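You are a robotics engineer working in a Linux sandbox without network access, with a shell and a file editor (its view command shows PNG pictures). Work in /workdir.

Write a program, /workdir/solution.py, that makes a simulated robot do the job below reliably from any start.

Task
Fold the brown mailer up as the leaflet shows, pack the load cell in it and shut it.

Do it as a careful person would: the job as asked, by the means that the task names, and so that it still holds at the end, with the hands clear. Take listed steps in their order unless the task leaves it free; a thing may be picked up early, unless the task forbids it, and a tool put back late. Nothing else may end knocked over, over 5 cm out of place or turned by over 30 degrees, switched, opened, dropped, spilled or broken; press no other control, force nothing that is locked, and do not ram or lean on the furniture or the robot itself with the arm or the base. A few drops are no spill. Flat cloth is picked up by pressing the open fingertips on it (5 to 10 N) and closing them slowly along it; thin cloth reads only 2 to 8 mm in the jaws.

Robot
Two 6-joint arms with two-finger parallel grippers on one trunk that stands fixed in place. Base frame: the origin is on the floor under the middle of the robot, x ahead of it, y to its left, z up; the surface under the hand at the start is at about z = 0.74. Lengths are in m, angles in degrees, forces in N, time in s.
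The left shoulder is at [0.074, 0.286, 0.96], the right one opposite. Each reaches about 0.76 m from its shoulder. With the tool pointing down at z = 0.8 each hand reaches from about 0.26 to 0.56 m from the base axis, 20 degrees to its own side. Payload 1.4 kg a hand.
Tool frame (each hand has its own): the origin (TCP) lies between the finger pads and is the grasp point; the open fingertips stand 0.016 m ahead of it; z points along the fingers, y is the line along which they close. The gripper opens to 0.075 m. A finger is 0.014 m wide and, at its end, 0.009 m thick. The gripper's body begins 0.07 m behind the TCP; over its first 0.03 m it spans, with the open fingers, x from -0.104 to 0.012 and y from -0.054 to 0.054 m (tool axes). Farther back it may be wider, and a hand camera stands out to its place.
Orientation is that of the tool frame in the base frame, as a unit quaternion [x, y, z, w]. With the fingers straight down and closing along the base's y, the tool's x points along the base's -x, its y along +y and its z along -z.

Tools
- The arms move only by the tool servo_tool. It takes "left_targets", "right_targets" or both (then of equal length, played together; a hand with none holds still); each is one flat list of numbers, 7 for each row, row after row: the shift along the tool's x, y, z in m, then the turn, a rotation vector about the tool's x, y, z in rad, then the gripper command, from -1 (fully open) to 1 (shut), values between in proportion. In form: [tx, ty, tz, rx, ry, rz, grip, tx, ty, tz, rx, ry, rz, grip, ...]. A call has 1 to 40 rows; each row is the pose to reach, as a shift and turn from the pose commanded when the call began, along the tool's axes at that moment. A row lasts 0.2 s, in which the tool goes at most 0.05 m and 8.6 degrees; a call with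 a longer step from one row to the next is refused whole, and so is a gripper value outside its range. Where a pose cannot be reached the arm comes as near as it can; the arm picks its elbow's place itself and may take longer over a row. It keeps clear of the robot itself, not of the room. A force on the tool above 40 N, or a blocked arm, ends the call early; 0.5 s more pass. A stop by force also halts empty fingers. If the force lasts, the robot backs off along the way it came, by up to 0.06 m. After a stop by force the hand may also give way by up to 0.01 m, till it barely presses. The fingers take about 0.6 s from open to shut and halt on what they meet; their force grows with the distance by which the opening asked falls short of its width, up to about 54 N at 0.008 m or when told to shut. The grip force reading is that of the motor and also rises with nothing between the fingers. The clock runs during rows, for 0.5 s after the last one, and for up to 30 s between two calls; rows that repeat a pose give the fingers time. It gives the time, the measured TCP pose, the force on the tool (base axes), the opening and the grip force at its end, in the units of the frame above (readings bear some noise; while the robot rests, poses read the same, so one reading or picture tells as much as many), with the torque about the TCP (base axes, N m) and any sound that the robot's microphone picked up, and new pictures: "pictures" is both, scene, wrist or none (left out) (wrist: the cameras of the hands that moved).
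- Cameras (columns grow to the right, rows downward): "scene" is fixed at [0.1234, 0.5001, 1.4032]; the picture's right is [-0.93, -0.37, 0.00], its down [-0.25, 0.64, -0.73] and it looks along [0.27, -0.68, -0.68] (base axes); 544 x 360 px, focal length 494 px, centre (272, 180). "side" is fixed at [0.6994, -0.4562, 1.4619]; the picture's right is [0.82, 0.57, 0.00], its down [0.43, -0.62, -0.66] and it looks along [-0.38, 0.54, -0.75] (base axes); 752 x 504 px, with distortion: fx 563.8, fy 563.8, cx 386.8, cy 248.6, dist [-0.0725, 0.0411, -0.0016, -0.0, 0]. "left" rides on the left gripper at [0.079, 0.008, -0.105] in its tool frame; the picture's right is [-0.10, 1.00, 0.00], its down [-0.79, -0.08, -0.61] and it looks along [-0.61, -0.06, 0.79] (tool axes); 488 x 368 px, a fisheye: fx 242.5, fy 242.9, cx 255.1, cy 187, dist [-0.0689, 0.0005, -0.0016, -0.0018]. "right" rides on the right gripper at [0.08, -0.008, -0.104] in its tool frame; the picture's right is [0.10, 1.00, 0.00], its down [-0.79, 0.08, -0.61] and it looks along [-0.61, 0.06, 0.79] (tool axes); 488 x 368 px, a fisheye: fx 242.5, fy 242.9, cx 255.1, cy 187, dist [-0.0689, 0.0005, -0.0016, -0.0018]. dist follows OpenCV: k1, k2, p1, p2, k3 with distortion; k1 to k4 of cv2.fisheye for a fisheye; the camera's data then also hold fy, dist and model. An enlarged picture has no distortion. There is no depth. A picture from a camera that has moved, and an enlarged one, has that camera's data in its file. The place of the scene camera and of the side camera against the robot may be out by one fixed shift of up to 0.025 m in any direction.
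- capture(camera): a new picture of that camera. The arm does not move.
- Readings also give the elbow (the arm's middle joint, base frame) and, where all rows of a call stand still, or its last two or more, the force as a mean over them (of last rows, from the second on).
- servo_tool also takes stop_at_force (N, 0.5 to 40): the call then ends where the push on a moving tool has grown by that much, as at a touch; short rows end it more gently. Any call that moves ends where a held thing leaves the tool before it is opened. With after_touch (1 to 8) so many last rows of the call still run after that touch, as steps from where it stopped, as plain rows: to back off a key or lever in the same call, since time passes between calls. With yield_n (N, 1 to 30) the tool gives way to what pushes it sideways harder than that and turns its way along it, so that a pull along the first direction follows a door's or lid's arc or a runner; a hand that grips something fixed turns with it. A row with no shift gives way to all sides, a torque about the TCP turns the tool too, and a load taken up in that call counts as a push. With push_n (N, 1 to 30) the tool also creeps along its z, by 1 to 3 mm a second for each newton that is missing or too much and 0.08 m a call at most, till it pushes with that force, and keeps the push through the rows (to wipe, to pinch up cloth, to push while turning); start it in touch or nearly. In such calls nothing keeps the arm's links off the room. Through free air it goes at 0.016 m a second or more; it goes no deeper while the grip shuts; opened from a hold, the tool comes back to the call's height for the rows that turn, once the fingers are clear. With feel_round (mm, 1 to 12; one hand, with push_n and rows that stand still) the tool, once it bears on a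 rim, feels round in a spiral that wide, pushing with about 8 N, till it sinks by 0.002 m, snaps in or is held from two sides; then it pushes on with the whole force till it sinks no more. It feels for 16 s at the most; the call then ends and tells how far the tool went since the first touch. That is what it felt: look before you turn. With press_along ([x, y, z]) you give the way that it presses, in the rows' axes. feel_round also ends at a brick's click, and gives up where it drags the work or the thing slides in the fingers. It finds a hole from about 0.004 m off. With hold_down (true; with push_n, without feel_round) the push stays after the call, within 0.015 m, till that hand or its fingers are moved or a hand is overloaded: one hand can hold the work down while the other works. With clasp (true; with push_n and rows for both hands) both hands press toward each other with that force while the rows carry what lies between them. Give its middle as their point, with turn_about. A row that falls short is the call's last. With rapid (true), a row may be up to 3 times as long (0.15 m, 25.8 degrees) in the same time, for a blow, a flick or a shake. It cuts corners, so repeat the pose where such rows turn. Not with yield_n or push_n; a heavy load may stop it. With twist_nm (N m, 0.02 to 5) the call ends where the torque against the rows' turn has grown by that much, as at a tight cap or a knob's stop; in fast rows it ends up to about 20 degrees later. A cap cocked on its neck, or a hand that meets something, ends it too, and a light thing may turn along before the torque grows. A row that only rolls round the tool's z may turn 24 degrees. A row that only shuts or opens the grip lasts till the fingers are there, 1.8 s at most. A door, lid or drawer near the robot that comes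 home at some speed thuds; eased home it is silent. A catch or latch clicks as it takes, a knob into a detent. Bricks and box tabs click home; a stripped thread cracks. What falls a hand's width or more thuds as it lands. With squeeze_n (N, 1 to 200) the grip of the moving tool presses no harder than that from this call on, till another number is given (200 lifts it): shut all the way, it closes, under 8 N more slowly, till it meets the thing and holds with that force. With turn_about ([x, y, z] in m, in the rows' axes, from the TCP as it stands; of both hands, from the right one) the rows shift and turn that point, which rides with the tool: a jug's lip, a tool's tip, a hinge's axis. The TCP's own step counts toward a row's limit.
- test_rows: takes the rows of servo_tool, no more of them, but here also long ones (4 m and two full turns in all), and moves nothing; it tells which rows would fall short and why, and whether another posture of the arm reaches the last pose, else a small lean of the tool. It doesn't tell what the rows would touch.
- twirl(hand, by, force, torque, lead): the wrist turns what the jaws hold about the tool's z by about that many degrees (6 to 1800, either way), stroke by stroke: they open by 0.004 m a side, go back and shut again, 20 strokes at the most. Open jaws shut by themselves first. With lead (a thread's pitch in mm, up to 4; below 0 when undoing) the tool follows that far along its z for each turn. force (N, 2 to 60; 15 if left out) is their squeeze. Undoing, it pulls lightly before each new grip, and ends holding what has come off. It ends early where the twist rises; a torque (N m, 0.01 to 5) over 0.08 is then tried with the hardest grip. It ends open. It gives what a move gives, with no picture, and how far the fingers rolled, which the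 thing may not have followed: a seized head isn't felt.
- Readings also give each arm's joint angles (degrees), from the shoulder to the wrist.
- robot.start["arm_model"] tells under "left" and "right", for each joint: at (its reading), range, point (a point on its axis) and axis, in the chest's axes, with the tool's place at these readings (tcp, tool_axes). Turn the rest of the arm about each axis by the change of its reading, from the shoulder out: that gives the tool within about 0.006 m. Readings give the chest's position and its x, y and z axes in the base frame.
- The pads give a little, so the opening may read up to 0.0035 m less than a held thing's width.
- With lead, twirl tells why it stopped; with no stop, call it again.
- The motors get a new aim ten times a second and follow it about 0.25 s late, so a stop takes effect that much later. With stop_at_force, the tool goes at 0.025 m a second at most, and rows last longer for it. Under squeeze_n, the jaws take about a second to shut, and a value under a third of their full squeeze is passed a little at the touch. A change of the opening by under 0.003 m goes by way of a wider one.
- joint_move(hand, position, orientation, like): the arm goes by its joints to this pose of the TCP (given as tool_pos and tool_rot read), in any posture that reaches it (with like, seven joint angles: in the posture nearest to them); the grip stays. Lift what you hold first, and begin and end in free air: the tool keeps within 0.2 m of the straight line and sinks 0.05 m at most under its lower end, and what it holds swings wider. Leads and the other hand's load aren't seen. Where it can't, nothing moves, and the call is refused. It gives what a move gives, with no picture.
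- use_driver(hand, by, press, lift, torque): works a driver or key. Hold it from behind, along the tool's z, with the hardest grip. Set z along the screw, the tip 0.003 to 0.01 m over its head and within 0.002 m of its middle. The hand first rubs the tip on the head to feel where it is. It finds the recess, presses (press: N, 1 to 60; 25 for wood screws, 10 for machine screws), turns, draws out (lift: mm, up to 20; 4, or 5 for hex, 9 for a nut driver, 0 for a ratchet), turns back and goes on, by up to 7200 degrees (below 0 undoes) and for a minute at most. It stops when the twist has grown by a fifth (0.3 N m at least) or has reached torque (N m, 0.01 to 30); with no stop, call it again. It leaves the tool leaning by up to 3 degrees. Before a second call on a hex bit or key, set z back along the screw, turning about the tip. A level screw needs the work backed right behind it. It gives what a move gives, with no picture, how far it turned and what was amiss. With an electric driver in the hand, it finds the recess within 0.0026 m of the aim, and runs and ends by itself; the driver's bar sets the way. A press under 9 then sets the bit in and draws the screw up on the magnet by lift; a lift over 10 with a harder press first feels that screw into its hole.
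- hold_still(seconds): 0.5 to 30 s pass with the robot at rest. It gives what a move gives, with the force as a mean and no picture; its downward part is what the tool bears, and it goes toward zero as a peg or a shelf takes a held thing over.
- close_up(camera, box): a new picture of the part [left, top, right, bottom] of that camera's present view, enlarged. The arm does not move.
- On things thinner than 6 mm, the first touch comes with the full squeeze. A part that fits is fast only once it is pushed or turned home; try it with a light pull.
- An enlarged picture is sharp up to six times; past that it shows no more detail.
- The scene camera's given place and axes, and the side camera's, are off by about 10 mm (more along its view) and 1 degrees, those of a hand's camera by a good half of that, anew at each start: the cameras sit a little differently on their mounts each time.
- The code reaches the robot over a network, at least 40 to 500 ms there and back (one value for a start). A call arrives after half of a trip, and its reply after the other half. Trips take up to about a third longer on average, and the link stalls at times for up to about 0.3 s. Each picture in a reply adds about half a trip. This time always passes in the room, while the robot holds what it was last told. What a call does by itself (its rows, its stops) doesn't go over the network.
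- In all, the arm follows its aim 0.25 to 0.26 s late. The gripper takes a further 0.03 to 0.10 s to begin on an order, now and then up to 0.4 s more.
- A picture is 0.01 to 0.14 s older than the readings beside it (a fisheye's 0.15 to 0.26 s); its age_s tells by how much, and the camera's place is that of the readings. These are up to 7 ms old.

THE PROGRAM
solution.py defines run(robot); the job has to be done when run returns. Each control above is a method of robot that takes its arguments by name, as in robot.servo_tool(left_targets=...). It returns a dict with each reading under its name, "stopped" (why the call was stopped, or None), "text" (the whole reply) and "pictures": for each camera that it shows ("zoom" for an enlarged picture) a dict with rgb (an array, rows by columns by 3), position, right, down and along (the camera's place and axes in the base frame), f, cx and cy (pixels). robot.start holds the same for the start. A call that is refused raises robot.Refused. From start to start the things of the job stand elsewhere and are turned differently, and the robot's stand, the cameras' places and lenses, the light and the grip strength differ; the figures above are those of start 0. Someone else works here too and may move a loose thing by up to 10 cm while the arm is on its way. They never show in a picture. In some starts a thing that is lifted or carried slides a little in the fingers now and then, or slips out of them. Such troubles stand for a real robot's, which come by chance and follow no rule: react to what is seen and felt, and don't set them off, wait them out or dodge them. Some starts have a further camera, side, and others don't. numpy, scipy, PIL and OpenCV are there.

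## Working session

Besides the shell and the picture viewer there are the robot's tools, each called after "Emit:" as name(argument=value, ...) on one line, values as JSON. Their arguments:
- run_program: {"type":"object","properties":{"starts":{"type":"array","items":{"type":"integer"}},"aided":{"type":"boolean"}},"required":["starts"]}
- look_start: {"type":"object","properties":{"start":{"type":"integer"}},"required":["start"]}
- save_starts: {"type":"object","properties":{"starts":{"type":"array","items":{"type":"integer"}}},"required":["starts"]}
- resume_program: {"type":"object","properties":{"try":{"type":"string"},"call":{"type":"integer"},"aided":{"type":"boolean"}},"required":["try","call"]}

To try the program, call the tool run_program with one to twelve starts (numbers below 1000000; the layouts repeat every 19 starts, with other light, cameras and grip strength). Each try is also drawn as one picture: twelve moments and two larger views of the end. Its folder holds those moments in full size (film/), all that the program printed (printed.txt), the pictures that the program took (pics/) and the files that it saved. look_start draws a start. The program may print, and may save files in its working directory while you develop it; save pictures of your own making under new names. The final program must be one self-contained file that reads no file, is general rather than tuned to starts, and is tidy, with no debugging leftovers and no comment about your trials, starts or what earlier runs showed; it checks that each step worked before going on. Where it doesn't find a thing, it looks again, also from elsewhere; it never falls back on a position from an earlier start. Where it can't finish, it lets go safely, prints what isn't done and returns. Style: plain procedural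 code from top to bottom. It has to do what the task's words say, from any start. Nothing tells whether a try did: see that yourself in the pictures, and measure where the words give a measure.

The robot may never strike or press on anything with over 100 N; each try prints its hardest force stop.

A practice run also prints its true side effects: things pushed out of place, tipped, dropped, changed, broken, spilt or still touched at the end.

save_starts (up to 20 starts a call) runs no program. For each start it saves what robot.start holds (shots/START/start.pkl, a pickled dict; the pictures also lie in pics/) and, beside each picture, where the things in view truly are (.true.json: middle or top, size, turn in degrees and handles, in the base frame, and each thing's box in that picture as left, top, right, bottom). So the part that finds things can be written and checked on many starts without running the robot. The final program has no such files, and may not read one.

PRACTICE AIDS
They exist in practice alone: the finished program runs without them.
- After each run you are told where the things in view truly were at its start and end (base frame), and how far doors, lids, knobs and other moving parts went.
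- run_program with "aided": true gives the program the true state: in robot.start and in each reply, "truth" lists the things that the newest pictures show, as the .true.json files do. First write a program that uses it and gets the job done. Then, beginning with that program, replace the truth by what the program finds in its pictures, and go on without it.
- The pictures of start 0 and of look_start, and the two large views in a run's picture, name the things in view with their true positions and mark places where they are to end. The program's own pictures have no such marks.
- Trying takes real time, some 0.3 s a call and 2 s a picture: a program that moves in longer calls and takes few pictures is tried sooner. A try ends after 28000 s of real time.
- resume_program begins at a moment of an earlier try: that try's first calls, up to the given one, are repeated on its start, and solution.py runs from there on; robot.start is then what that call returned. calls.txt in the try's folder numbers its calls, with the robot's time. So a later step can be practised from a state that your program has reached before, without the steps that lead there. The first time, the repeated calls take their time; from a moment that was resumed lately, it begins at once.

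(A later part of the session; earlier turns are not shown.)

```bash
cd /workdir; wc -l src/*.py; cat src/p4.py | sed -n 1,470p
```

```text
  116 src/harness.py
  292 src/p1.py
  270 src/p2.py
  493 src/p3.py
  947 src/p4.py
 2118 total
# ---------------------------------------------------------------- making room

def outline_on_table(frame):
    places, _, owners = COARSE_RIM
    points = place_points(placed_panels(frame, S['angles']), places, owners)
    return points[points[:, 2] < TABLE + 70, :2]


def kept_clear(frame):
    """The nearest pose at which the mailer lies on the table, clear of the leaflet, the tape and the cell."""
    area, frame = S['area'], frame.copy()
    for _ in range(40):
        outline = outline_on_table(frame)
        push = np.array([min(area['far'] - 15 - outline[:, 0].max(), 0),
                         max(area['tape'] - 20 - outline[:, 1].min(), 0)], float)
        push += [max(area['near'] + 70 - frame[0, 3], 0), min(area['left'] - 70 - frame[1, 3], 0)]
        push += unit(frame[:2, 3] - S['cell']) * max(55 - norm(outline - S['cell'], axis=1).min(), 0)
        if norm(push) < 1:
            break
        frame[:2, 3] += unit(push) * min(norm(push), 10)
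    return frame


def cell_key(place, turn, gap, load=0):
    return key(place, turn, (0, 0, 2), gap, load * Z, FLOOR_PLAN)


def cell_turns(hand, end, headings):
    """The hand's turns for picking the cell up and for setting it down: alike in lean, so that it stays level."""
    start = np.r_[S['cell'], 23]

    def room(place, turn):
        keys = [cell_key(place + up * Z, turn, 66) for up in (0, 50, 100)]
        return min(15, room_for(hand, keys), *[room_by_card(k) + 12 for k in keys[1:]])

    def option(place, choices, by):
        return max(((room(place, turn), turn) for turn in (lean(a, a, by) for a in choices)), key=lambda pair: pair[0])

    around = towards_shoulder(hand, start) + np.array([0, 25, -25, 50, -50, 80, -80])
    plans = [(option(start, around, by), option(end, headings, by)) for by in (38, 45, 30, 22, 52, 15, 5)]
    (_, pick), (_, drop) = max(plans, key=lambda plan: min(plan[0][0], plan[1][0]))
    return pick, drop


def pick_cell(hand, end, headings):
    """Grip the cell, after a last look from just above it; gives that key and the turn for setting it down."""
    for _ in range(4):
        pick, drop = cell_turns(hand, end, headings)
        k = cell_key([*S['cell'], 23], pick, 75)
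        travel(hand, vary(k, 100 * Z), squeeze_n=200)
        move(hand, vary(k, 62 * Z), hold=2)
        if cell_seen_near(glance(hand), S['cell'], 14, least=0.5):
            k = cell_key([*S['cell'], 23], pick, 75)
            move(hand, vary(k, 35 * Z), k, step=12, hold=1)
            move(hand, vary(k, gap=0), hold=2, squeeze_n=30)
            if 46 < opening(hand) < 66:
                return vary(k, gap=0), drop
            move(hand, k, hold=2, squeeze_n=200)
        move(hand, vary(k, 100 * Z))
        look_for_cell(hand)
    raise Trouble('the load cell was missed')


def carry_cell(hand, route, headings):
    """Take the cell along these places of its foot; at the last one, the hand leans to one of the headings."""
    route = np.array(route) + 23 * Z
    k, drop = pick_cell(hand, route[-1], headings)
    k, down = vary(k, push=CELL_WEIGHT * Z), cell_key(route[-1], drop, 0, CELL_WEIGHT)
    swing = spin_of(drop @ k['turn'].T)
    crossing = [vary(k, u * (route[0] - k['place']) + (1 - u) * 20 * Z, turn=spin(u * swing) @ k['turn'])
                for u in np.linspace(0, 1, 6)]
    entering = [vary(down, place=place) for place in route[1:-1]] + [vary(down, 12 * Z)]
    for keys in (crossing, entering, [down, eased(down)]):
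        move(hand, *keys, step=20 if keys is crossing else 12, hold=1)
        S['cell'] = apply(tool_pose(hand), down['point'])[:2]
        if opening(hand) < 46:
            raise Trouble('the load cell slipped out')
    down = eased(down, gap=min(opening(hand) + 12, 75))
    move(hand, down, hold=1, squeeze_n=200)
    move(hand, backed(down, 24, 25), backed(down, 24, 80), step=15)


def set_cell_aside():
    """Stand the cell in the far corner by the tape, unless it is out of the way already."""
    park('left')
    look_for_cell('right')
    area, (x, y) = S['area'], S['cell']
    corner = np.array([min(area['far'] - 55, 600), area['tape']])
    if x < corner[0] - 25 or y > corner[1] + 25:
        outline = outline_on_table(S['mailer'])
        spots = [corner + shift for shift in ((0, 0), (0, -20), (-20, -20), (0, -40), (-30, -40))]
        spot = max(spots, key=lambda spot: min(norm(outline - spot, axis=1).min(), 45))
        carry_cell('right', [(*spot, 20), (*spot, 0)], towards_shoulder('right', spot) + np.array([0, 25, -25]))
        look_for_cell('right')
    park('right')


# ---------------------------------------------------------------- the front wall

def heel_key(stance, y, by, gap, push, span=None):
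    """The rear finger on the card at y, and the hand rolled back about it."""
    x, camera, aside = stance
    turn = lean(camera, 90, by) @ ry(aside)
    point = (-7 * np.sign(aside), np.sign(turn[1, 1]) * ((span or gap) / 2 + 7.5), END[2])
    return key((x, y, CARD), turn, point, gap, push)


def lever_plan(frame):
    """The room to lever the front wall up, with the best hand and its stance: place, camera's side and lean."""
    def room(hand, stance):
        keys = [heel_key(stance, y, by, 62, -20 * Z) for y, by in ((-30, -3), (-44, 28), (-17, 28))]
        keys = [vary(k, frame=frame) for k in keys + [eased(keys[0], 70 * Z)]]
        return min(room_for(hand, keys), 30) - (abs(stance[0]) + abs(stance[2])) / 15

    stances = product((15, -15, 45, -45), (0, 180), (0, 15, -15, 28, -28))
    return max((room(*plan), plan) for plan in product(HANDS, stances))


def slide_within_reach():
    """Drag the flat blank with the closed fingertips to a place where its front wall can be worked."""
    start = S['mailer']
    frames = [kept_clear(pose([x, y, 0]) @ start) for x in range(-120, 121, 40) for y in range(-120, 121, 60)]
    goal = max(frames, key=lambda frame: lever_plan(frame)[0] - norm(frame[:3, 3] - start[:3, 3]) / 25)
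    way = (inv(start) @ goal)[:3, 3]

    def stroke(hand, camera, by):
        home = towards_shoulder(hand, start[:3, 3]) - planar(start)[2]
        turn = lean(home + camera, home, by)
        k = key((0, 35, CARD), turn, tip(turn, -Z), push=-5 * Z)
        return eased(k, 70 * Z), k, vary(k, way)

    plan = max(product(HANDS, (0, 60, -60, 100, -100), (10, -10, 25)),
               key=lambda plan: min(room_for(plan[0], stroke(*plan)), 25))
    hand, (above, first, last) = plan[0], stroke(*plan)
    park(OTHER[hand])
    travel(hand, above)
    move(hand, eased(first, 8 * Z))
    move(hand, eased(first), first, step=8, hold=1)
    press_through(hand, [vary(last, way=unit(way))], (1.5, 2.5, 3.5, 4.5, 5.5))
    here = vary(last, place=fingertips(hand, last['point']) * [1, 1, 0] + CARD * Z)
    move(hand, here, eased(here), eased(here, 70 * Z), step=20)
    S['mailer'] = start @ pose(here['place'] - first['place'])
    look(hand, 25)


def wedge_edge(hand, stance, gaps):
    """Squeeze the flat front wall's edge against a finger on its crease, and roll back to lift it."""
    k = vary(heel_key(stance, -48, -3.2, 62, 0 * Z, 23), -0.9 * Z)
    travel(hand, vary(k, 60 * Z))
    move(hand, vary(k, 8 * Z), hold=1)
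    move(hand, k, vary(k, push=-22 * Z), step=8, hold=1)
    move(hand, vary(k, push=-22 * Z, gap=gaps[0]), hold=1, squeeze_n=20)
    edge = fingertips(hand, k['point'] * [1, -opening(hand) / 38, 1])[1]
    keys = [heel_key(stance, edge + max(gap, 42) + 7.5, by, gap, (0, 1, by / 9 - 22), max(gap, 42))
            for by, gap in zip((0, 4, 9, 15, 22, 28, 34), gaps[1:] + gaps[-1:] * 3)]
    expect(12, front=15)
    keys = keys[:5] + [k for k in keys[5:] if leeway(hand, k) > 9]
    move(hand, *keys, hold=1)
    k = vary(keys[-1], push=-4 * Z, gap=opening(hand) + 12)
    move(hand, k, eased(k, (0, -4, 10)))
    move(hand, *[eased(heel_key(stance, k['place'][1] + y, by, k['gap'], 0 * Z, 42), z * Z)
                 for y, z, by in ((-4, 40, 20), (10, 70, 8))], squeeze_n=200)


def lever_wall(hand, stance):
    """With one finger on the base and the other pressed on the raised edge, roll back as far as the arm can."""
    def edge(angle):
        return on_panel('front', 0, -92.4, {'front': angle})[0] - CARD * Z

    _, y, height = edge(S['angles']['front'])
    heel, keys = y + 73, []
    for angle in np.arange(S['angles']['front'], 113, 6):
        _, y, z = edge(angle) - heel * Y
        span = np.sqrt(y * y + z * z - height ** 2) - 7.5
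        by = azimuth([-y, z]) - azimuth([span + 7.5, height])
        k = heel_key(stance, heel, by, span - 8, (0, 2, -15), span)
        if by > 42 or by > 15 and leeway(hand, k) < 6:
            break
        keys.append(k)
        bent, rolled = angle, by
    k = heel_key(stance, heel, 0, 75, -15 * Z)
    travel(hand, eased(k, 75 * Z))
    move(hand, eased(k, 45 * Z), hold=1)
    move(hand, eased(k, 7 * Z), step=12)
    move(hand, eased(k), k, step=8)
    expect(16, front=0.5 * bent)
    move(hand, vary(keys[0], gap=keys[-1]['gap']), hold=1, squeeze_n=10)
    move(hand, *[vary(k, gap=keys[-1]['gap']) for k in keys[1:]], hold=2)
    move(hand, heel_key(stance, heel, rolled, min(opening(hand) + 8, 75), -12 * Z), hold=1)
    k = heel_key(stance, heel, rolled, 75, -4 * Z)
    move(hand, k, eased(k, 4 * Z), step=10)
    move(hand, *[eased(heel_key(stance, heel, by, 75, 0 * Z), shift)
                 for by, shift in ((rolled / 2, (0, -4, 35)), (0, 80 * Z))], squeeze_n=200)


def raise_front_wall():
    """Lever the front wall up until it stays steep enough to be pinched from above."""
    wedges = [(50, 47, 44, 41, 39), (46, 46, 42, 39, 39), (44, 44, 44, 40, 40)]
    looker, wanted = None, 12
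    for _ in range(18):
        if looker and S['angles']['front'] > 42:
            return
        room, (hand, stance) = lever_plan(S['mailer'])
        if room < wanted and looker:
            slide_within_reach()
            looker, wanted = 'either', wanted - 6
        elif looker != hand:
            park(OTHER[hand])
            look(hand)
            looker = hand
        elif S['angles']['front'] < 8:
            wedge_edge(hand, stance, wedges[0])
            wedges.append(wedges.pop(0))
            look(hand)
        else:
            lever_wall(hand, stance)
            look(hand)
    raise Trouble('the front wall does not come up')


# ---------------------------------------------------------------- holding the mailer by its front wall

def wall_key(grasp, angle, gap=0, force=0, facing=None):
    """Fingers astride the front wall at (x, y) of the blank, tilted along it; facing turns the hand alone."""
    x, y, tilt, side = grasp
    frame = panel_frames({'front': angle if facing is None else facing})['front']
    along, across = frame[:3, :3] @ rz(90 + tilt)[:, 0], side * frame[:3, 2]
    return key(on_panel('front', x, y, {'front': angle}, -CARD / 2)[0],
               np.stack([np.cross(across, along), across, along], 1), END, gap, -force * Z)


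def grip_wall(hand, grasp, facing):
    now = S['angles']['front']
    k = wall_key(grasp, now, 30 + 0.5 * max(facing - now - 15, 0), facing=facing)
    travel(hand, backed(k, 50, 50))
    move(hand, backed(k, 30, 10), hold=1)
    move(hand, k, step=8, hold=1)
    pinch_shut(hand, k, 'front wall')


def carry_plan(goal):
    """The hand and grasp that take the mailer farthest towards the goal, and the keys of that way."""
    start, now = planar(S['mailer']), S['angles']['front']
    change = planar(goal) - start
    short = wrap(change[2])
    grasps = [(x, -66, 0, side) for x in (22, -22) for side in (1, -1)]
    grasps += [(s * x, y, s * tilt, -s) for x, y, tilt in ((28, -72, 25), (31, -80, 45)) for s in (1, -1)]
    best = (-np.inf, None)
    for turn in [short] + [short - 360 * np.sign(short)] * int(abs(short) > 140):
        frames = [kept_clear(on_table(*start + u * np.r_[change[:2], turn])) for u in np.linspace(0, 1, 13)]
        for hand, grasp in product(HANDS, grasps):
            facings = [a for a in now + np.array([10, 20, 30, 40]) if room_for(
                hand, [backed(wall_key(grasp, now, 40, facing=a), *off) for off in ((0, 0), (50, 50))]) > 8]
            keys = []
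            for frame in frames if facings else []:
                options = (vary(wall_key(grasp, a, force=1), frame=frame) for a in (88, 78, 98, 68))
                k = next((k for k in options if room_for(hand, [k, backed(k, 60)]) > 8), None)
                if k is None:
                    break
                keys.append(k)
            if keys:
                left = (13 - len(keys)) / 12
                score = -(abs(turn) + norm(change[:2])) * left - 0.1 * (abs(grasp[2]) + facings[0] + abs(turn))
                if score > best[0]:
                    best = (score, (hand, grasp, facings[0], keys))
    if best[1] is None:
        raise Trouble('no hand reaches the front wall')
    return best[1]


def lies_at(goal, within):
    error = planar(goal) - planar(S['mailer'])
    return norm(error[:2]) < within and abs(wrap(error[2])) < within / 3


def carry_to(goal):
    """Slide the mailer to this pose by its front wall, taking a new grip where a wrist runs out of turn."""
    looker, goal = None, kept_clear(goal)
    for _ in range(8):
        if lies_at(goal, 22):
            return
        hand, grasp, facing, keys = carry_plan(goal)
        if hand != looker:
            park(OTHER[hand])
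            look(hand)
            looker = hand
            continue
        rest = S['angles']['front']
        grip_wall(hand, grasp, facing)
        move(hand, wall_key(grasp, facing, force=2), *keys, step=20, turn=6, hold=1)
        S['mailer'] = keys[-1]['frame']
        options = (wall_key(grasp, a) for a in rest + np.array([5, 15, 25]))
        k = next((k for k in options if room_for(hand, [k, backed(k, 60)]) > 8), eased(keys[-1]))
        move(hand, k, turn=5)
        k = vary(k, -5 * Y, gap=44)
        move(hand, k, step=2, squeeze_n=200)
        move(hand, backed(k, 60))
        expect(8, front=max(rest, 53))
        look(hand, 14)
    raise Trouble('the mailer does not come to its place')


def carry_to_bench():
    """Bring the mailer within reach of both hands, with room for the right one beside it."""
    area = S['area']
    carry_to(on_table(np.clip(area['far'] - 130, 403, 415), max(area['tape'] + 260, 40), -89))
    S['bench'] = S['mailer']


def side_grasp(hand, y=-80):
    return 31 * SIDE[hand], y, 48 * SIDE[hand], -SIDE[hand]


def let_go(hand):
    """Take this hand off the front wall; one that nothing else holds is first eased back."""
    if hand in S['holds']:
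        k = eased(S['holds'].pop(hand))
        if not S['holds'] and not side_is_locked('left'):
            k = tilted(k, -44 * Y, rx(17))
            expect(12, front=62)
        move(hand, k, turn=4, hold=1)
        k = vary(k, gap=22)
        move(hand, k, squeeze_n=200)
        move(hand, backed(k, 25), backed(k, 50, 40), backed(k, 70, 90))


def hold_front(hand, y=-80):
    """Have this hand, leaning to its own side, hold the front wall upright; the other one lets go of it."""
    if hand not in S['holds']:
        if not S['holds']:
            park(OTHER[hand])
        look(hand)
        grasp = side_grasp(hand, y)
        grip_wall(hand, grasp, min(max(S['angles']['front'] + 6, 65), 90))
        S['holds'][hand] = None
        let_go(OTHER[hand])
        if S['clicked'] and S['angles']['front'] < 80:
            move(hand, wall_key(grasp, 75, force=7), wall_key(grasp, 102, force=8), step=8, turn=4, hold=3)
        if not lies_at(S['bench'], 30):
            move(hand, wall_key(grasp, 90, force=1), step=8, turn=4)
            S['mailer'] = S['bench']
        S['holds'][hand] = wall_key(grasp, 90, force=3)
        move(hand, S['holds'][hand], step=8, turn=4, hold=2)
        expect(4, front=90)


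# ---------------------------------------------------------------- the back wall

def behind_lid(radius, angle):
    return key((0, 44 + radius * cos(angle), radius * sin(angle)), lean(180, 90, 62), (0, -7.5, END[2]))


def get_under_lid():
    """Tip the blank up by its front wall, and put the left fingers under the lid's end."""
    under, grasp, rest = lean(180, 90, 50), (-22, -66, 0, 1), S['angles']['front']
    travel('left', key((0, 262, 90), under))
    move('left', key((0, 262, 12), under))
    grip_wall('right', grasp, rest + 8)
    move('right', wall_key(grasp, rest), vary(wall_key(grasp, 30), 18 * Z),
         vary(wall_key(grasp, min(rest - 22, 30)), 36 * Z), turn=4, hold=2)
    move('left', key((0, 192, 14), under), step=20, hold=1)
    k = wall_key(grasp, rest - 8)
    move('right', vary(k, 10 * Z), k, step=8, turn=4, hold=1)
    k = vary(k, gap=30)
    move('right', k, hold=1, squeeze_n=200)
    move('right', backed(k, 40), backed(k, 55, 25), hold=1)


def crease_back_wall():
    """While the right hand pins the base, swing the lid over and press the wall well beyond upright."""
    turn, start = lean(180, -90, 40), S['angles']['back']
    press = key((0, -22, CARD), turn, tip(turn, -Z), 0, -20 * Z)
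    if start < 15:
        get_under_lid()
    else:
        travel('left', behind_lid(215, start - 8))
        move('left', behind_lid(190, start - 12), behind_lid(149, start - 12))
    travel('right', eased(press, (0, -10, 90)))
    move('right', eased(press, 25 * Z), hold=1)
    move('right', eased(press), press, step=8, hold=1)
    swing = [behind_lid(150.5 - angle / 8, angle) for angle in (12, 25, 40, 55, 70, 85, 100, 112) if angle > start - 12]
    down = [behind_lid(*spot) for spot in ((139, 100), (140, 85), (138, 70), (120, 66), (90, 63), (60, 58), (42, 54))]
    over = [touch('back', 0, 86, {'back': angle}, lean(180, 90, by), force=force) for angle, by, force in
            ((70, 60, 2), (85, 55, 3), (100, 50, 3.5), (110, 45, 4), (120, 40, 4), (128, 35, 4))]
    flat = [vary(touch('back', 0, 86, {'back': angle}, lean(180, 90, by)), push=np.array([0, -1, -7]))
            for angle, by in ((128, 35), (141, 30))]
    move('left', *swing, step=15, hold=1)
    move('left', *down, *over, flat[0], step=15, hold=1)
    move('right', eased(press), backed(press, 110), vary(backed(press, 110), -80 * Y), step=20)
    move('left', flat[1], step=6, hold=1)
    wait(5)
    move('left', *[eased(k) for k in (over + flat)[::-1]], backed(over[0], 110), step=15)
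    park('left')
    expect(10, front=S['angles']['front'], lid=2)
    expect(28, back=80)


def raise_back_wall():
    for _ in range(4):
        if S['angles']['back'] < 45:
            if S['angles']['front'] < 40:
                raise_front_wall()
            carry_to(on_table(415, np.clip(S['area']['tape'] + 140, 0, 60), 5))
            park('left')
            look('right')
        crease_back_wall()
        look('right')
        if S['angles']['back'] > 76:
            return
    raise Trouble('the back wall does not stay up')


# ---------------------------------------------------------------- ears and side walls

def side_lean(hand, camera, towards, by):
    """As lean, with the azimuths meant for the right hand and mirrored for the left."""
    return lean(camera, towards, by) if SIDE[hand] > 0 else lean(180 - camera, 180 - towards, by)


def fold_ear(hand, wall):
    s, name = SIDE[hand], wall + 'ear' + TAG[hand]

    def at(angle, slant, off=0, force=0):
        if wall == 'front':
            y, turn = -63, side_lean(hand, -20, -20, 46)
        else:
            y, turn = 68, side_lean(hand, np.interp(angle, [0, 50], [-75 + slant / 2, -100]),
                                    np.interp(angle, [10, 60], [slant, -60]), 52)
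        return touch(name, s * 99, y, {**S['angles'], name: angle}, turn, off, force)

    off = 12 if wall == 'front' else 18
    slant = max((0, -12, -24, -34), key=lambda slant: min(leeway(hand, at(0, slant, off)), 12))
    start, keys = at(0, slant, off), [at(angle, slant, force=1.5) for angle in np.linspace(10, 155, 9)]
    travel(hand, vary(start, (s * 50, 0, 80)))
    move(hand, vary(start, (s * 30, 0, 8)), start)
    move(hand, *keys, step=12, hold=6)
    move(hand, *[eased(k) for k in keys[:2:-2]], eased(keys[3], (s * 40, 0, 40)), eased(keys[3], (s * 50, 0, 80)))
    expect(34, **{name: 82})


def fold_ears(hand):
    hold_front(OTHER[hand])
    look(hand)
    for _ in range(3):
        walls = [wall for wall in ('back', 'front') if S['angles'][wall + 'ear' + TAG[hand]] < 60]
        if not walls:
            return
        for wall in walls:
            fold_ear(hand, wall)
        look(hand, 5)
    raise Trouble(f'the {hand} ears do not stay in')


def side_turn(hand, outwards, forwards):
    """Fingers closing across the side wall, the hand leant outwards and to the front."""
    return rx(forwards) @ ry(SIDE[hand] * outwards) @ lean(-90, 0, 0)


def side_names(hand):
    return [name + TAG[hand] for name in ('outer', 'top', 'inner')]


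def roll_keys(hand):
    """The inner finger takes the side flap up and over; the outer one comes to lie behind the outer wall."""
    s, keys = SIDE[hand], []
    for *bends, outwards, gap, force in (
            (15, 3, 2, 55, 0, 1), (35, 5, 3, 55, 0, 1), (55, 6, 4, 50, 0, 1), (75, 8, 5, 45, 0, 1),
            (90, 12, 8, 40, 10, 2), (90, 35, 10, 40, 30, 3), (90, 60, 10, 40, 45, 3),
            (90, 85, 10, 40, None, 3), (90, 100, 12, 38, None, 4)):
        angles, turn = dict(zip(side_names(hand), bends)), side_turn(hand, outwards, min(10 + bends[0] / 4, 30))
```

```bash
cd /workdir; sed -n 470,950p src/p4.py
```

```text
        angles, turn = dict(zip(side_names(hand), bends)), side_turn(hand, outwards, min(10 + bends[0] / 4, 30))
        place, way = on_panel('inner' + TAG[hand], s * 162, -6, angles)
        if gap is None:
            gap = (74.6 - s * place[0]) / cos(outwards) - abs(tip(turn, way, 0, -s * X)[1])
        keys.append(key(place, turn, tip(turn, way, gap, -s * X), gap, force * way))
    return keys


def side_state(hand, *bends):
    return dict(zip(side_names(hand), bends))


def lift_side(hand):
    """Bring the side flap upright; to get under a flat one, the holding hand tips the mailer."""
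    s, other, keys = SIDE[hand], OTHER[hand], roll_keys(hand)
    held, turn, outer = S['holds'][other], keys[0]['turn'], S['angles']['outer' + TAG[hand]]
    if outer < 20:
        k = key((s * 207, -8, 7), turn, tip(turn, -Z))
        travel(hand, vary(k, (s * 10, 0, 90)))
        move(hand, k)
        move(other, eased(held), tilted(eased(held), -s * 73.2 * X, ry(-s * 12), 4 * Z), hold=2)
        move(hand, vary(k, (-s * 44, 0, 2)), hold=1)
        move_both({other: held, hand: keys[0]}, step=10, turn=4)
    else:
        k = touch('inner' + TAG[hand], s * 162, -6, S['angles'], keys[1]['turn'], 14)
        travel(hand, vary(k, (s * 40, 0, 90)))
        move(hand, vary(k, (s * 40, 0, 10)), k)
    move(hand, *keys[1 + (outer > 30) + (outer > 55):4], step=15, hold=1)
    return keys


def raise_right_side():
    hold_front('left')
    look('right')
    keys = lift_side('right')
    move('right', keys[4], hold=2)
    move('right', eased(keys[3]), eased(keys[2]), backed(keys[2], 40), backed(keys[2], 40, 70))
    expect(18, outerR=42)
    look('right', 5)
    if S['angles']['outerR'] < 22:
        raise Trouble('the right side wall does not come up')


def side_key(hand, outwards, gap, x, force=0, y=1, z=14, forwards=38):
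    """Fingers astride the side wall, the outer one at x."""
    s, turn = SIDE[hand], side_turn(hand, outwards, forwards)
    return key((s * x, y, z), turn, (0, s * np.sign(turn[0, 1]) * gap / 2, END[2]), gap, -force * Z)


def gather_side(hand):
    """With the outer finger, bring up a side wall that has been rolled over before and has sprung back."""
    s, name, turn = SIDE[hand], 'outer' + TAG[hand], side_turn(hand, 40, 30)

    def at(angle, off=0):
        place, _ = on_panel(name, s * np.interp(angle, [30, 90], [112, 92]), -6, {name: angle}, off)
        return key(place, turn, (0, s * np.sign(turn[0, 1]) * 36, END[2]), 72)

    now = max(S['angles'][name], 30)
    travel(hand, vary(at(now, 8), (s * 45, 0, 90)))
    move(hand, vary(at(now, 8), (s * 35, 0, 5)), at(now, 8), hold=1)
    move(hand, *[at(angle) for angle in np.linspace(now, 90, 4)], step=8, hold=1)


def doubt_side(hand):
    """Unless its tab has clicked, a side wall that is let go may be found in any of its states."""
    expect(3, **side_state(hand, 90, 82, 98))
    if not S['clicked']:
        expect(6, **side_state(hand, 50, 52, 65))
        suspect(side_state(hand, 0, 0, 0), side_state(hand, 45, 3, 2), side_state(hand, 90, 82, 98))


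def tuck_side(hand):
    """Roll the inner wall over the ears and down into the tray, between the fingers."""
    if S['angles']['inner' + TAG[hand]] > 30:
        gather_side(hand)
        keys = roll_keys(hand)[7:]
    else:
        keys = lift_side(hand)[4:]
    move(hand, *keys, step=8, hold=1)
    move(hand, side_key(hand, 28, 46, 76, 2, -3, 13, 32), side_key(hand, 15, 42, 76, 2, -1, 13, 35),
         side_key(hand, 5, 38, 76, 1), step=8, turn=4, hold=2)
    move(hand, side_key(hand, 0, 13, 76, z=16), step=4, hold=1)


def seat_tab(hand):
    """Squeeze the inner wall against the outer one, and rock them inwards till the tab clicks into the base."""
    s = SIDE[hand]
    move(hand, side_key(hand, 0, 0, 69.7, z=16), hold=1, squeeze_n=10)
    if not 6 < opening(hand) < 16:
        raise Trouble(f'the {hand} inner wall did not come down')
    place = fingertips(hand) * [0, 1, 1] + s * 69.7 * X

    def rocked(by, force):
        return key(place, side_turn(hand, -by, 38), END, 0, -force * Z)

    for by, force in ((0, 5), (7, 5), (10, 5), (13, 5), (16, 5), (0, 8), (8, 8), (12, 8), (16, 8)):
        if not S['clicked'] and between_arms(hand, key_pose(rocked(by, force)), 10) > 5:
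            move(hand, rocked(by, force), step=10, turn=2, hold=2, squeeze_n=12)
    move(hand, rocked(0, 3), turn=3, hold=2)


def leave_side(hand):
    k = side_key(hand, 0, 26, 82.7) if S['clicked'] else side_key(hand, 20, 60, 95)
    move(hand, k, step=8, hold=1, squeeze_n=200)
    move(hand, vary(k, (0, -10, 50)), step=15)
    move(hand, vary(k, (SIDE[hand] * 40, -5, 110)))


def crease(name, angles, along):
    """A point on a lid panel's crease, the way the unbent panel points from it, and the way it folds."""
    frame = panel_frames({**angles, name: 0})[name]
    _, point, axis, _ = PANELS[name]
    return apply(frame, point + along * abs(axis)), frame[:3, :3] @ np.cross(Z, axis), frame[:3, 2]


def wing_turn(hand, angles):
    """Fingers pointing in at a wing and closing across the lid, the hand raised a little along the lid."""
    tilt = 38 if hand == 'left' else 16
    _, out, fold = crease('wing' + TAG[hand], angles, 0)
    up = np.cross(out, fold)
    up *= np.sign(up[2])
    along, down = -out * cos(tilt) - up * sin(tilt), out * sin(tilt) - up * cos(tilt)
    return np.stack([down, np.cross(along, down), along], 1)


def lid_key(hand, angles, gap=0, force=0):
    """Fingers astride the lid, from its side and across the flat wing."""
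    point, out, _ = crease('wing' + TAG[hand], angles, 132)
    return key(point - 18 * out, wing_turn(hand, angles), END, gap, -force * Z)


def grip_lid(hand):
    k = lid_key(hand, S['angles'], 44)
    travel(hand, vary(k, (SIDE[hand] * 80, 0, 55)))
    move(hand, vary(k, (SIDE[hand] * 65, 0, 24)), hold=1)
    move(hand, k, step=10, hold=1)
    pinch_shut(hand, k, 'lid')


def leave_lid(hand, k):
    k = eased(k, gap=44)
    move(hand, vary(k, gap=0), turn=4, hold=1)
    move(hand, k, squeeze_n=200)
    move(hand, vary(k, (SIDE[hand] * 70, 0, 26)), vary(k, (SIDE[hand] * 80, 0, 55)), step=15)


def seat_with_lid_drawn(hand):
    """Seat the tab while the other hand holds the back wall upright: its ear cannot enter a locked wall."""
    other, own_frame = OTHER[hand], S['mailer']
    move(hand, side_key(hand, 0, 13, 76, z=16), step=4, hold=1)
    let_go(other)
    expect(4, **side_state(hand, 90, 82, 98))
    look(other, 8)
    grip_lid(other)
    keys = [lid_key(other, {'back': back}, force=force) for back, force in ((80, 1), (93, 4), (86, 0))]
    move(other, *keys[int(S['angles']['back'] > 75):2], step=6, turn=4, hold=2)
    expect(12, back=86)
    S['mailer'] = own_frame
    seat_tab(hand)
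    leave_lid(other, keys[2])


def side_is_locked(hand):
    return S['angles']['outer' + TAG[hand]] > 75 and S['angles']['inner' + TAG[hand]] > 85


def close_side(hand):
    for _ in range(3):
        hold_front(OTHER[hand], -80 if hand == 'left' else -83)
        look(hand, 5)
        if side_is_locked(hand):
            return
        S['clicked'] = False
        try:
            tuck_side(hand)
            if S['angles']['back'] > 80:
                seat_tab(hand)
            if not S['clicked']:
                seat_with_lid_drawn(hand)
            leave_side(hand)
        finally:
            doubt_side(hand)
        look(hand, 5)
        if side_is_locked(hand):
            return
    raise Trouble(f'the {hand} inner wall did not lock')


# ---------------------------------------------------------------- packing

def cell_is_packed():
    look('right')
    look_for_cell('right')
    x, y, _ = apply(inv(S['mailer']), [*S['cell'], TABLE])
    return abs(x) < 45 and abs(y) < 22


def pack_cell():
    """Stand the cell in the middle of the tray."""
    let_go('left')
    park('left')
    if not cell_is_packed():
        route = apply(S['mailer'], [(165, -10, 20), (135, -10, 72), (0, -4, 72), (0, 4, 55), (0, 4, CARD)])
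        carry_cell('right', route - TABLE * Z, planar(S['mailer'])[2] + np.array([-90, -75, -60, -45, -30]))
        if not cell_is_packed():
            raise Trouble('the load cell is not in the tray')


# ---------------------------------------------------------------- the lid

FLAP_X = 6                          # where along the tuck flap the left hand works
FLAP_BEND = 118                     # enough to pass the front wall; bent farther, it would not spring against it


def curl_key(name, angles, along, turn, radius, angle, gap, off=0):
    """The leading finger behind a wing or the flap that is bent this far, and the way to push it on."""
    point, out, fold = crease(name, angles, along)
    way = cos(angle) * fold - sin(angle) * out
    place = point + radius * (cos(angle) * out + sin(angle) * fold) - (CARD / 2 + off) * way
    return vary(key(place, turn, tip(turn, way, gap, fold), gap), way=way)


def clamp_key(hand, angles, gap=0, depth=12, off=-CARD):
    """Fingers astride the lid and its doubled wing, the rear one that far behind the lid."""
    turn = wing_turn(hand, angles)
    point, out, fold = crease('wing' + TAG[hand], angles, 134)
    return key(point - depth * out - (CARD / 2 + off) * fold, turn,
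               (0, -np.sign(turn[:, 1] @ fold) * gap / 2, END[2]), gap)


def fold_wing(hand, squeeze, steady):
    """Curl a wing right over, and squeeze it flat on the lid."""
    s, name, angles = SIDE[hand], 'wing' + TAG[hand], dict(S['angles'])
    turn, rest = wing_turn(hand, angles), np.clip(angles[name], 0, 90)

    def at(angle, off=0):
        return curl_key(name, angles, 136, turn, 31, angle, np.interp(angle, [15, 70, 130], [0, 44, 38]), off)

    travel(hand, vary(at(rest, 14), (s * 55, 0, 50)))
    move(hand, vary(at(rest, 14), (s * 30, 0, 5)), at(rest, 14), step=15, hold=1)
    expect(30, **{name: 90})
    keys = [at(angle) for angle in range(10, 131, 20) if angle > rest]
    if press_through(hand, keys, (2, 3.2, 4.2, 5.2, 6.2), steady) > 15:
        expect(40, **{name: 40})
        raise Trouble(f'the {hand} wing did not bend')
    move_both({hand: vary(clamp_key(hand, angles, 20, 30, 0), push=-2 * s * X), OTHER[hand]: steady}, step=8, hold=1)
    settle(hand, clamp_key(hand, angles, 13), X, step=6)
    move(hand, clamp_key(hand, angles), hold=2, squeeze_n=squeeze)
    if not 1.5 < opening(hand) < 9:
        expect(40, **{name: 50})
        raise Trouble(f'the {hand} wing did not fold')
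    expect(3, **{name: 170})


def wing_keys(hand):
    """The keys at which a hand holds its doubled wing and lets go of it."""
    return clamp_key(hand, S['angles']), clamp_key(hand, S['angles'], 52, off=4)


def leave_wing(hand, clamp, clear):
    move(hand, eased(clamp), hold=1)
    move(hand, clear, hold=1, squeeze_n=200)
    expect(20, **{'wing' + TAG[hand]: 97})
    move(hand, vary(clear, SIDE[hand] * 70 * X), step=12)
    move(hand, vary(clear, (SIDE[hand] * 100, 0, 50)))


def flap_turn(forwards):
    return rx(forwards) @ lean(180, 180, 30)


def vee_key(back, lid, flap):
    """The front finger on the bent flap and the rear one on the lid, so that the flap cannot spring back."""
    turn = flap_turn(0.45 * max(back + lid - 90, 0))
    point, out, fold = crease('flap', {'back': back, 'lid': lid}, FLAP_X)
    way = cos(flap) * fold - sin(flap) * out
    side, rear, front = np.sign(turn[:, 1] @ fold), tip(turn, fold) * X, tip(turn, way) * X
    place = point + 27 * (cos(flap) * out + sin(flap) * fold) - CARD / 2 * way + turn @ (rear - front)
    gap = (place - point + CARD / 2 * fold) @ fold / abs(turn[:, 1] @ fold)
    k = key(place - side * gap * turn[:, 1], turn, rear + [0, -side * gap / 2, END[2]], gap)
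    return vary(k, ways=np.array([-out, fold]))


def steer_lid(stages, push, steady=None):
    """Take lid and flap through these angles; the push along the lid and across it is trimmed by the hand's lag."""
    for stage in stages:
        k = vee_key(*stage)
        for _ in range(4):
            move_both({'left': vary(k, push=push @ k['ways']), **(steady or {})}, step=8, turn=4, hold=1, squeeze_n=30)
            lag = k['ways'] @ (k['place'] - fingertips('left', k['point']))
            push = np.clip(push + lag * [0.2, 0.12], [0, -3], [8.5, 5])
            if (abs(lag) < [2.5, 7]).all():
                break
    return push


def fold_right_wing():
    """Fold this wing and keep hold of it, while the left hand steadies the lid, or else the front wall."""
    if S['angles']['wingR'] > 130:
        expect(20, wingR=100)
    park('right')
    look('left')
    steady = lid_key('left', S['angles'], force=5)
    if S['angles']['wingL'] < 70:
        grip_lid('left')
        move('left', steady)
    else:
        hold_front('left')
    look('right', 5)
    fold_wing('right', 50, S['holds'].get('left', steady))
    if S['holds']:
        let_go('left')
    else:
        leave_lid('left', steady)
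    if S['angles']['lid'] > 15:
        expect(6, back=86, lid=5)
    clamp, clear = wing_keys('right')
    clamp = vary(clamp, push=Y / 2 - 7 * Z)
    move('right', clamp, step=8, turn=4, hold=1)
    expect(4, lid=S['angles']['lid'])
    return clamp, clear


def fold_left_wing(steady):
    look('left', 5)
    if S['angles']['wingL'] < 75:
        fold_wing('left', 15, steady)
        leave_wing('left', *wing_keys('left'))
        look('left', 5)
    if S['angles']['wingL'] < 75:
        raise Trouble('the left wing does not stay in')


def fold_flap(clamp):
    """Curl the flap over while the right hand holds the lid, and keep it so between the left hand's fingers."""
    angles = dict(S['angles'])

    def at(angle, off=0):
        turn, gap = flap_turn(np.interp(angle, [25, 108], [20, 5])), np.interp(angle, [10, 70], [0, 43])
        return curl_key('flap', angles, FLAP_X, turn, 34, angle, gap, off)

    rest = max(angles['flap'], 0)
    travel('left', vary(at(rest, 14), 45 * Z))
    move('left', at(rest, 14), step=15, hold=1)
    expect(30, flap=55)
    keys = [at(angle) for angle in (8, 22, 38, 55, 70, 90, 108) if angle > min(rest, 100)]
    if press_through('left', keys, (2, 4, 5.5, 6.5, 7.5, 8.5), clamp) > 10:
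        raise Trouble('the tuck flap did not bend')
    return steer_lid([(angles['back'], angles['lid'], FLAP_BEND)], np.array([5, 0]), {'right': clamp})


def lid_swing():
    """How far the lid has come from lying flat behind the tray; 180 is shut."""
    return S['angles']['back'] + S['angles']['lid']


def take_half_shut_lid():
    """Come down astride a lid that has sprung half open, and bend its flap under again."""
    back, lid, flap = (S['angles'][name] for name in ('back', 'lid', 'flap'))
    k = vee_key(back, lid, flap)
    travel('left', vary(k, 70 * Z))
    move('left', vary(k, 12 * Z), hold=1)
    stages = [(back, min(lid, 142 - back), bend) for bend in np.linspace(flap, FLAP_BEND, 6)]
    return steer_lid(stages, np.array([1, 0]))


def lid_press_key(lid, force=0, forwards=0, gap=60):
    return touch('lid', FLAP_X, 152, {'back': 90, 'lid': lid}, flap_turn(forwards), 0, force, gap, Y)


def tuck_flap_in(push):
    """Swing the lid down till the flap is behind the front wall, and take the front finger off it."""
    stages = [(90, lid, FLAP_BEND) for lid in (12, 26, 39, 49, 57, 63, 69) if 90 + lid > lid_swing() + 4]
    expect(8, front=82, back=88)
    expect(14, lid=92, flap=86)
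    suspect({'lid': 50, 'flap': 55})
    steer_lid(stages, push)
    move('left', lid_press_key(71, 3.5, 15, 42), lid_press_key(73, 3.5), step=8, turn=4, hold=1, squeeze_n=200)


def shut_lid():
    """Fold the wings and the flap, swing the lid down so that they enter the tray, and press it home."""
    if S['angles']['lid'] > 30:
        look('left')
    if S['angles']['lid'] <= 30:
        clamp, clear = fold_right_wing()
        fold_left_wing(clamp)
        push = fold_flap(clamp)
        leave_wing('right', clamp, clear)
        park('right')
        tuck_flap_in(push + [0, 1.5])
    elif lid_swing() < 155:
        tuck_flap_in(take_half_shut_lid())
    else:
        travel('left', vary(lid_press_key(73), 50 * Z))
        expect(14, lid=92)
    move('left', lid_press_key(82, 4), lid_press_key(90, 5), lid_press_key(90, 10), step=6, hold=3)
    k = lid_press_key(90)
    move('left', k, vary(k, 15 * Z), vary(k, (-30, 0, 70)), step=10)
    look('left')
    if lid_swing() < 172:
        raise Trouble('the lid does not stay shut')


def square_front():
    """With one finger holding the lid down, draw the front wall upright with the other."""
    turn = flap_turn(12)

    def astride(gap, push):
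        return key((-28, 2, 48.5), turn, tip(turn, -Z) * X + [0, np.sign(turn[1, 1]) * gap / 2, END[2]], gap, push)

    look('left')
    k = astride(72, (0, 0, 0))
    travel('left', vary(k, 70 * Z))
    move('left', vary(k, 25 * Z), hold=1)
    move('left', k, astride(72, (0, 0, -8)), step=8, hold=1)
    for gap in (56, 50, 46, 42):
        move('left', astride(gap, (0, 2, -8)), hold=1, squeeze_n=14)
    wait(5)
    move('left', astride(66, (0, 0, -6)), hold=1, squeeze_n=200)
    k = astride(66, (0, 0, 0))
    move('left', k, vary(k, 15 * Z), vary(k, (-30, 0, 70)), step=10)
    expect(8, front=88, back=90, lid=92)
    look('left')
    if S['angles']['front'] < 83 or lid_swing() < 174:
        raise Trouble('the box is not square and shut')


# ---------------------------------------------------------------- the job

STEPS = (
    ('find the blank', survey),
    ('calibrate the arms', calibrate),
    ('set the load cell aside', set_cell_aside),
    ('raise the front wall', raise_front_wall),
    ('raise the back wall', raise_back_wall),
    ('turn the mailer to face the robot', carry_to_bench),
    ('fold the left ears in', lambda: fold_ears('left')),
    ('fold the right ears in', lambda: fold_ears('right')),
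    ('raise the right side wall', raise_right_side),
    ('roll the left side wall over', lambda: close_side('left')),
    ('roll the right side wall over', lambda: close_side('right')),
    ('pack the load cell', pack_cell),
    ('shut the lid', shut_lid),
    ('square the front wall', square_front))


def begin(robot):
    pictures = robot.start['pictures']
    S.clear()
    S.update(robot=robot, reply=robot.start, clicked=False, holds={}, adrift=set())
    S.update(mailer=None, angles=dict.fromkeys(PANELS, 0), unsure={}, maybe=())
    S['aim'] = {hand: reading(hand) for hand in HANDS}
    S['gap'] = {hand: opening(hand) for hand in HANDS}
    S['offsets'] = {hand: np.zeros(6) for hand in HANDS}
    S['gains'] = {hand: white_balance(pictures[hand]) for hand in HANDS}
    S['mounts'] = S['stated mounts'] = {hand: inv(reading(hand)) @ stated_camera(pictures[hand]) for hand in HANDS}


def attempt(name, step):
    for _ in range(5):
        try:
            step()
            return True
        except Trouble as trouble:
            print(f'Trying to {name}: {trouble}.')
            stand_back()
    return False


def run(robot):
    begin(robot)
    for index, (name, step) in enumerate(STEPS):
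        if not attempt(name, step):
            print('Not done: ' + '; '.join(name for name, _ in STEPS[index:]) + '.')
            return
    stand_back()
    print('The mailer is folded, packed and shut.')
```

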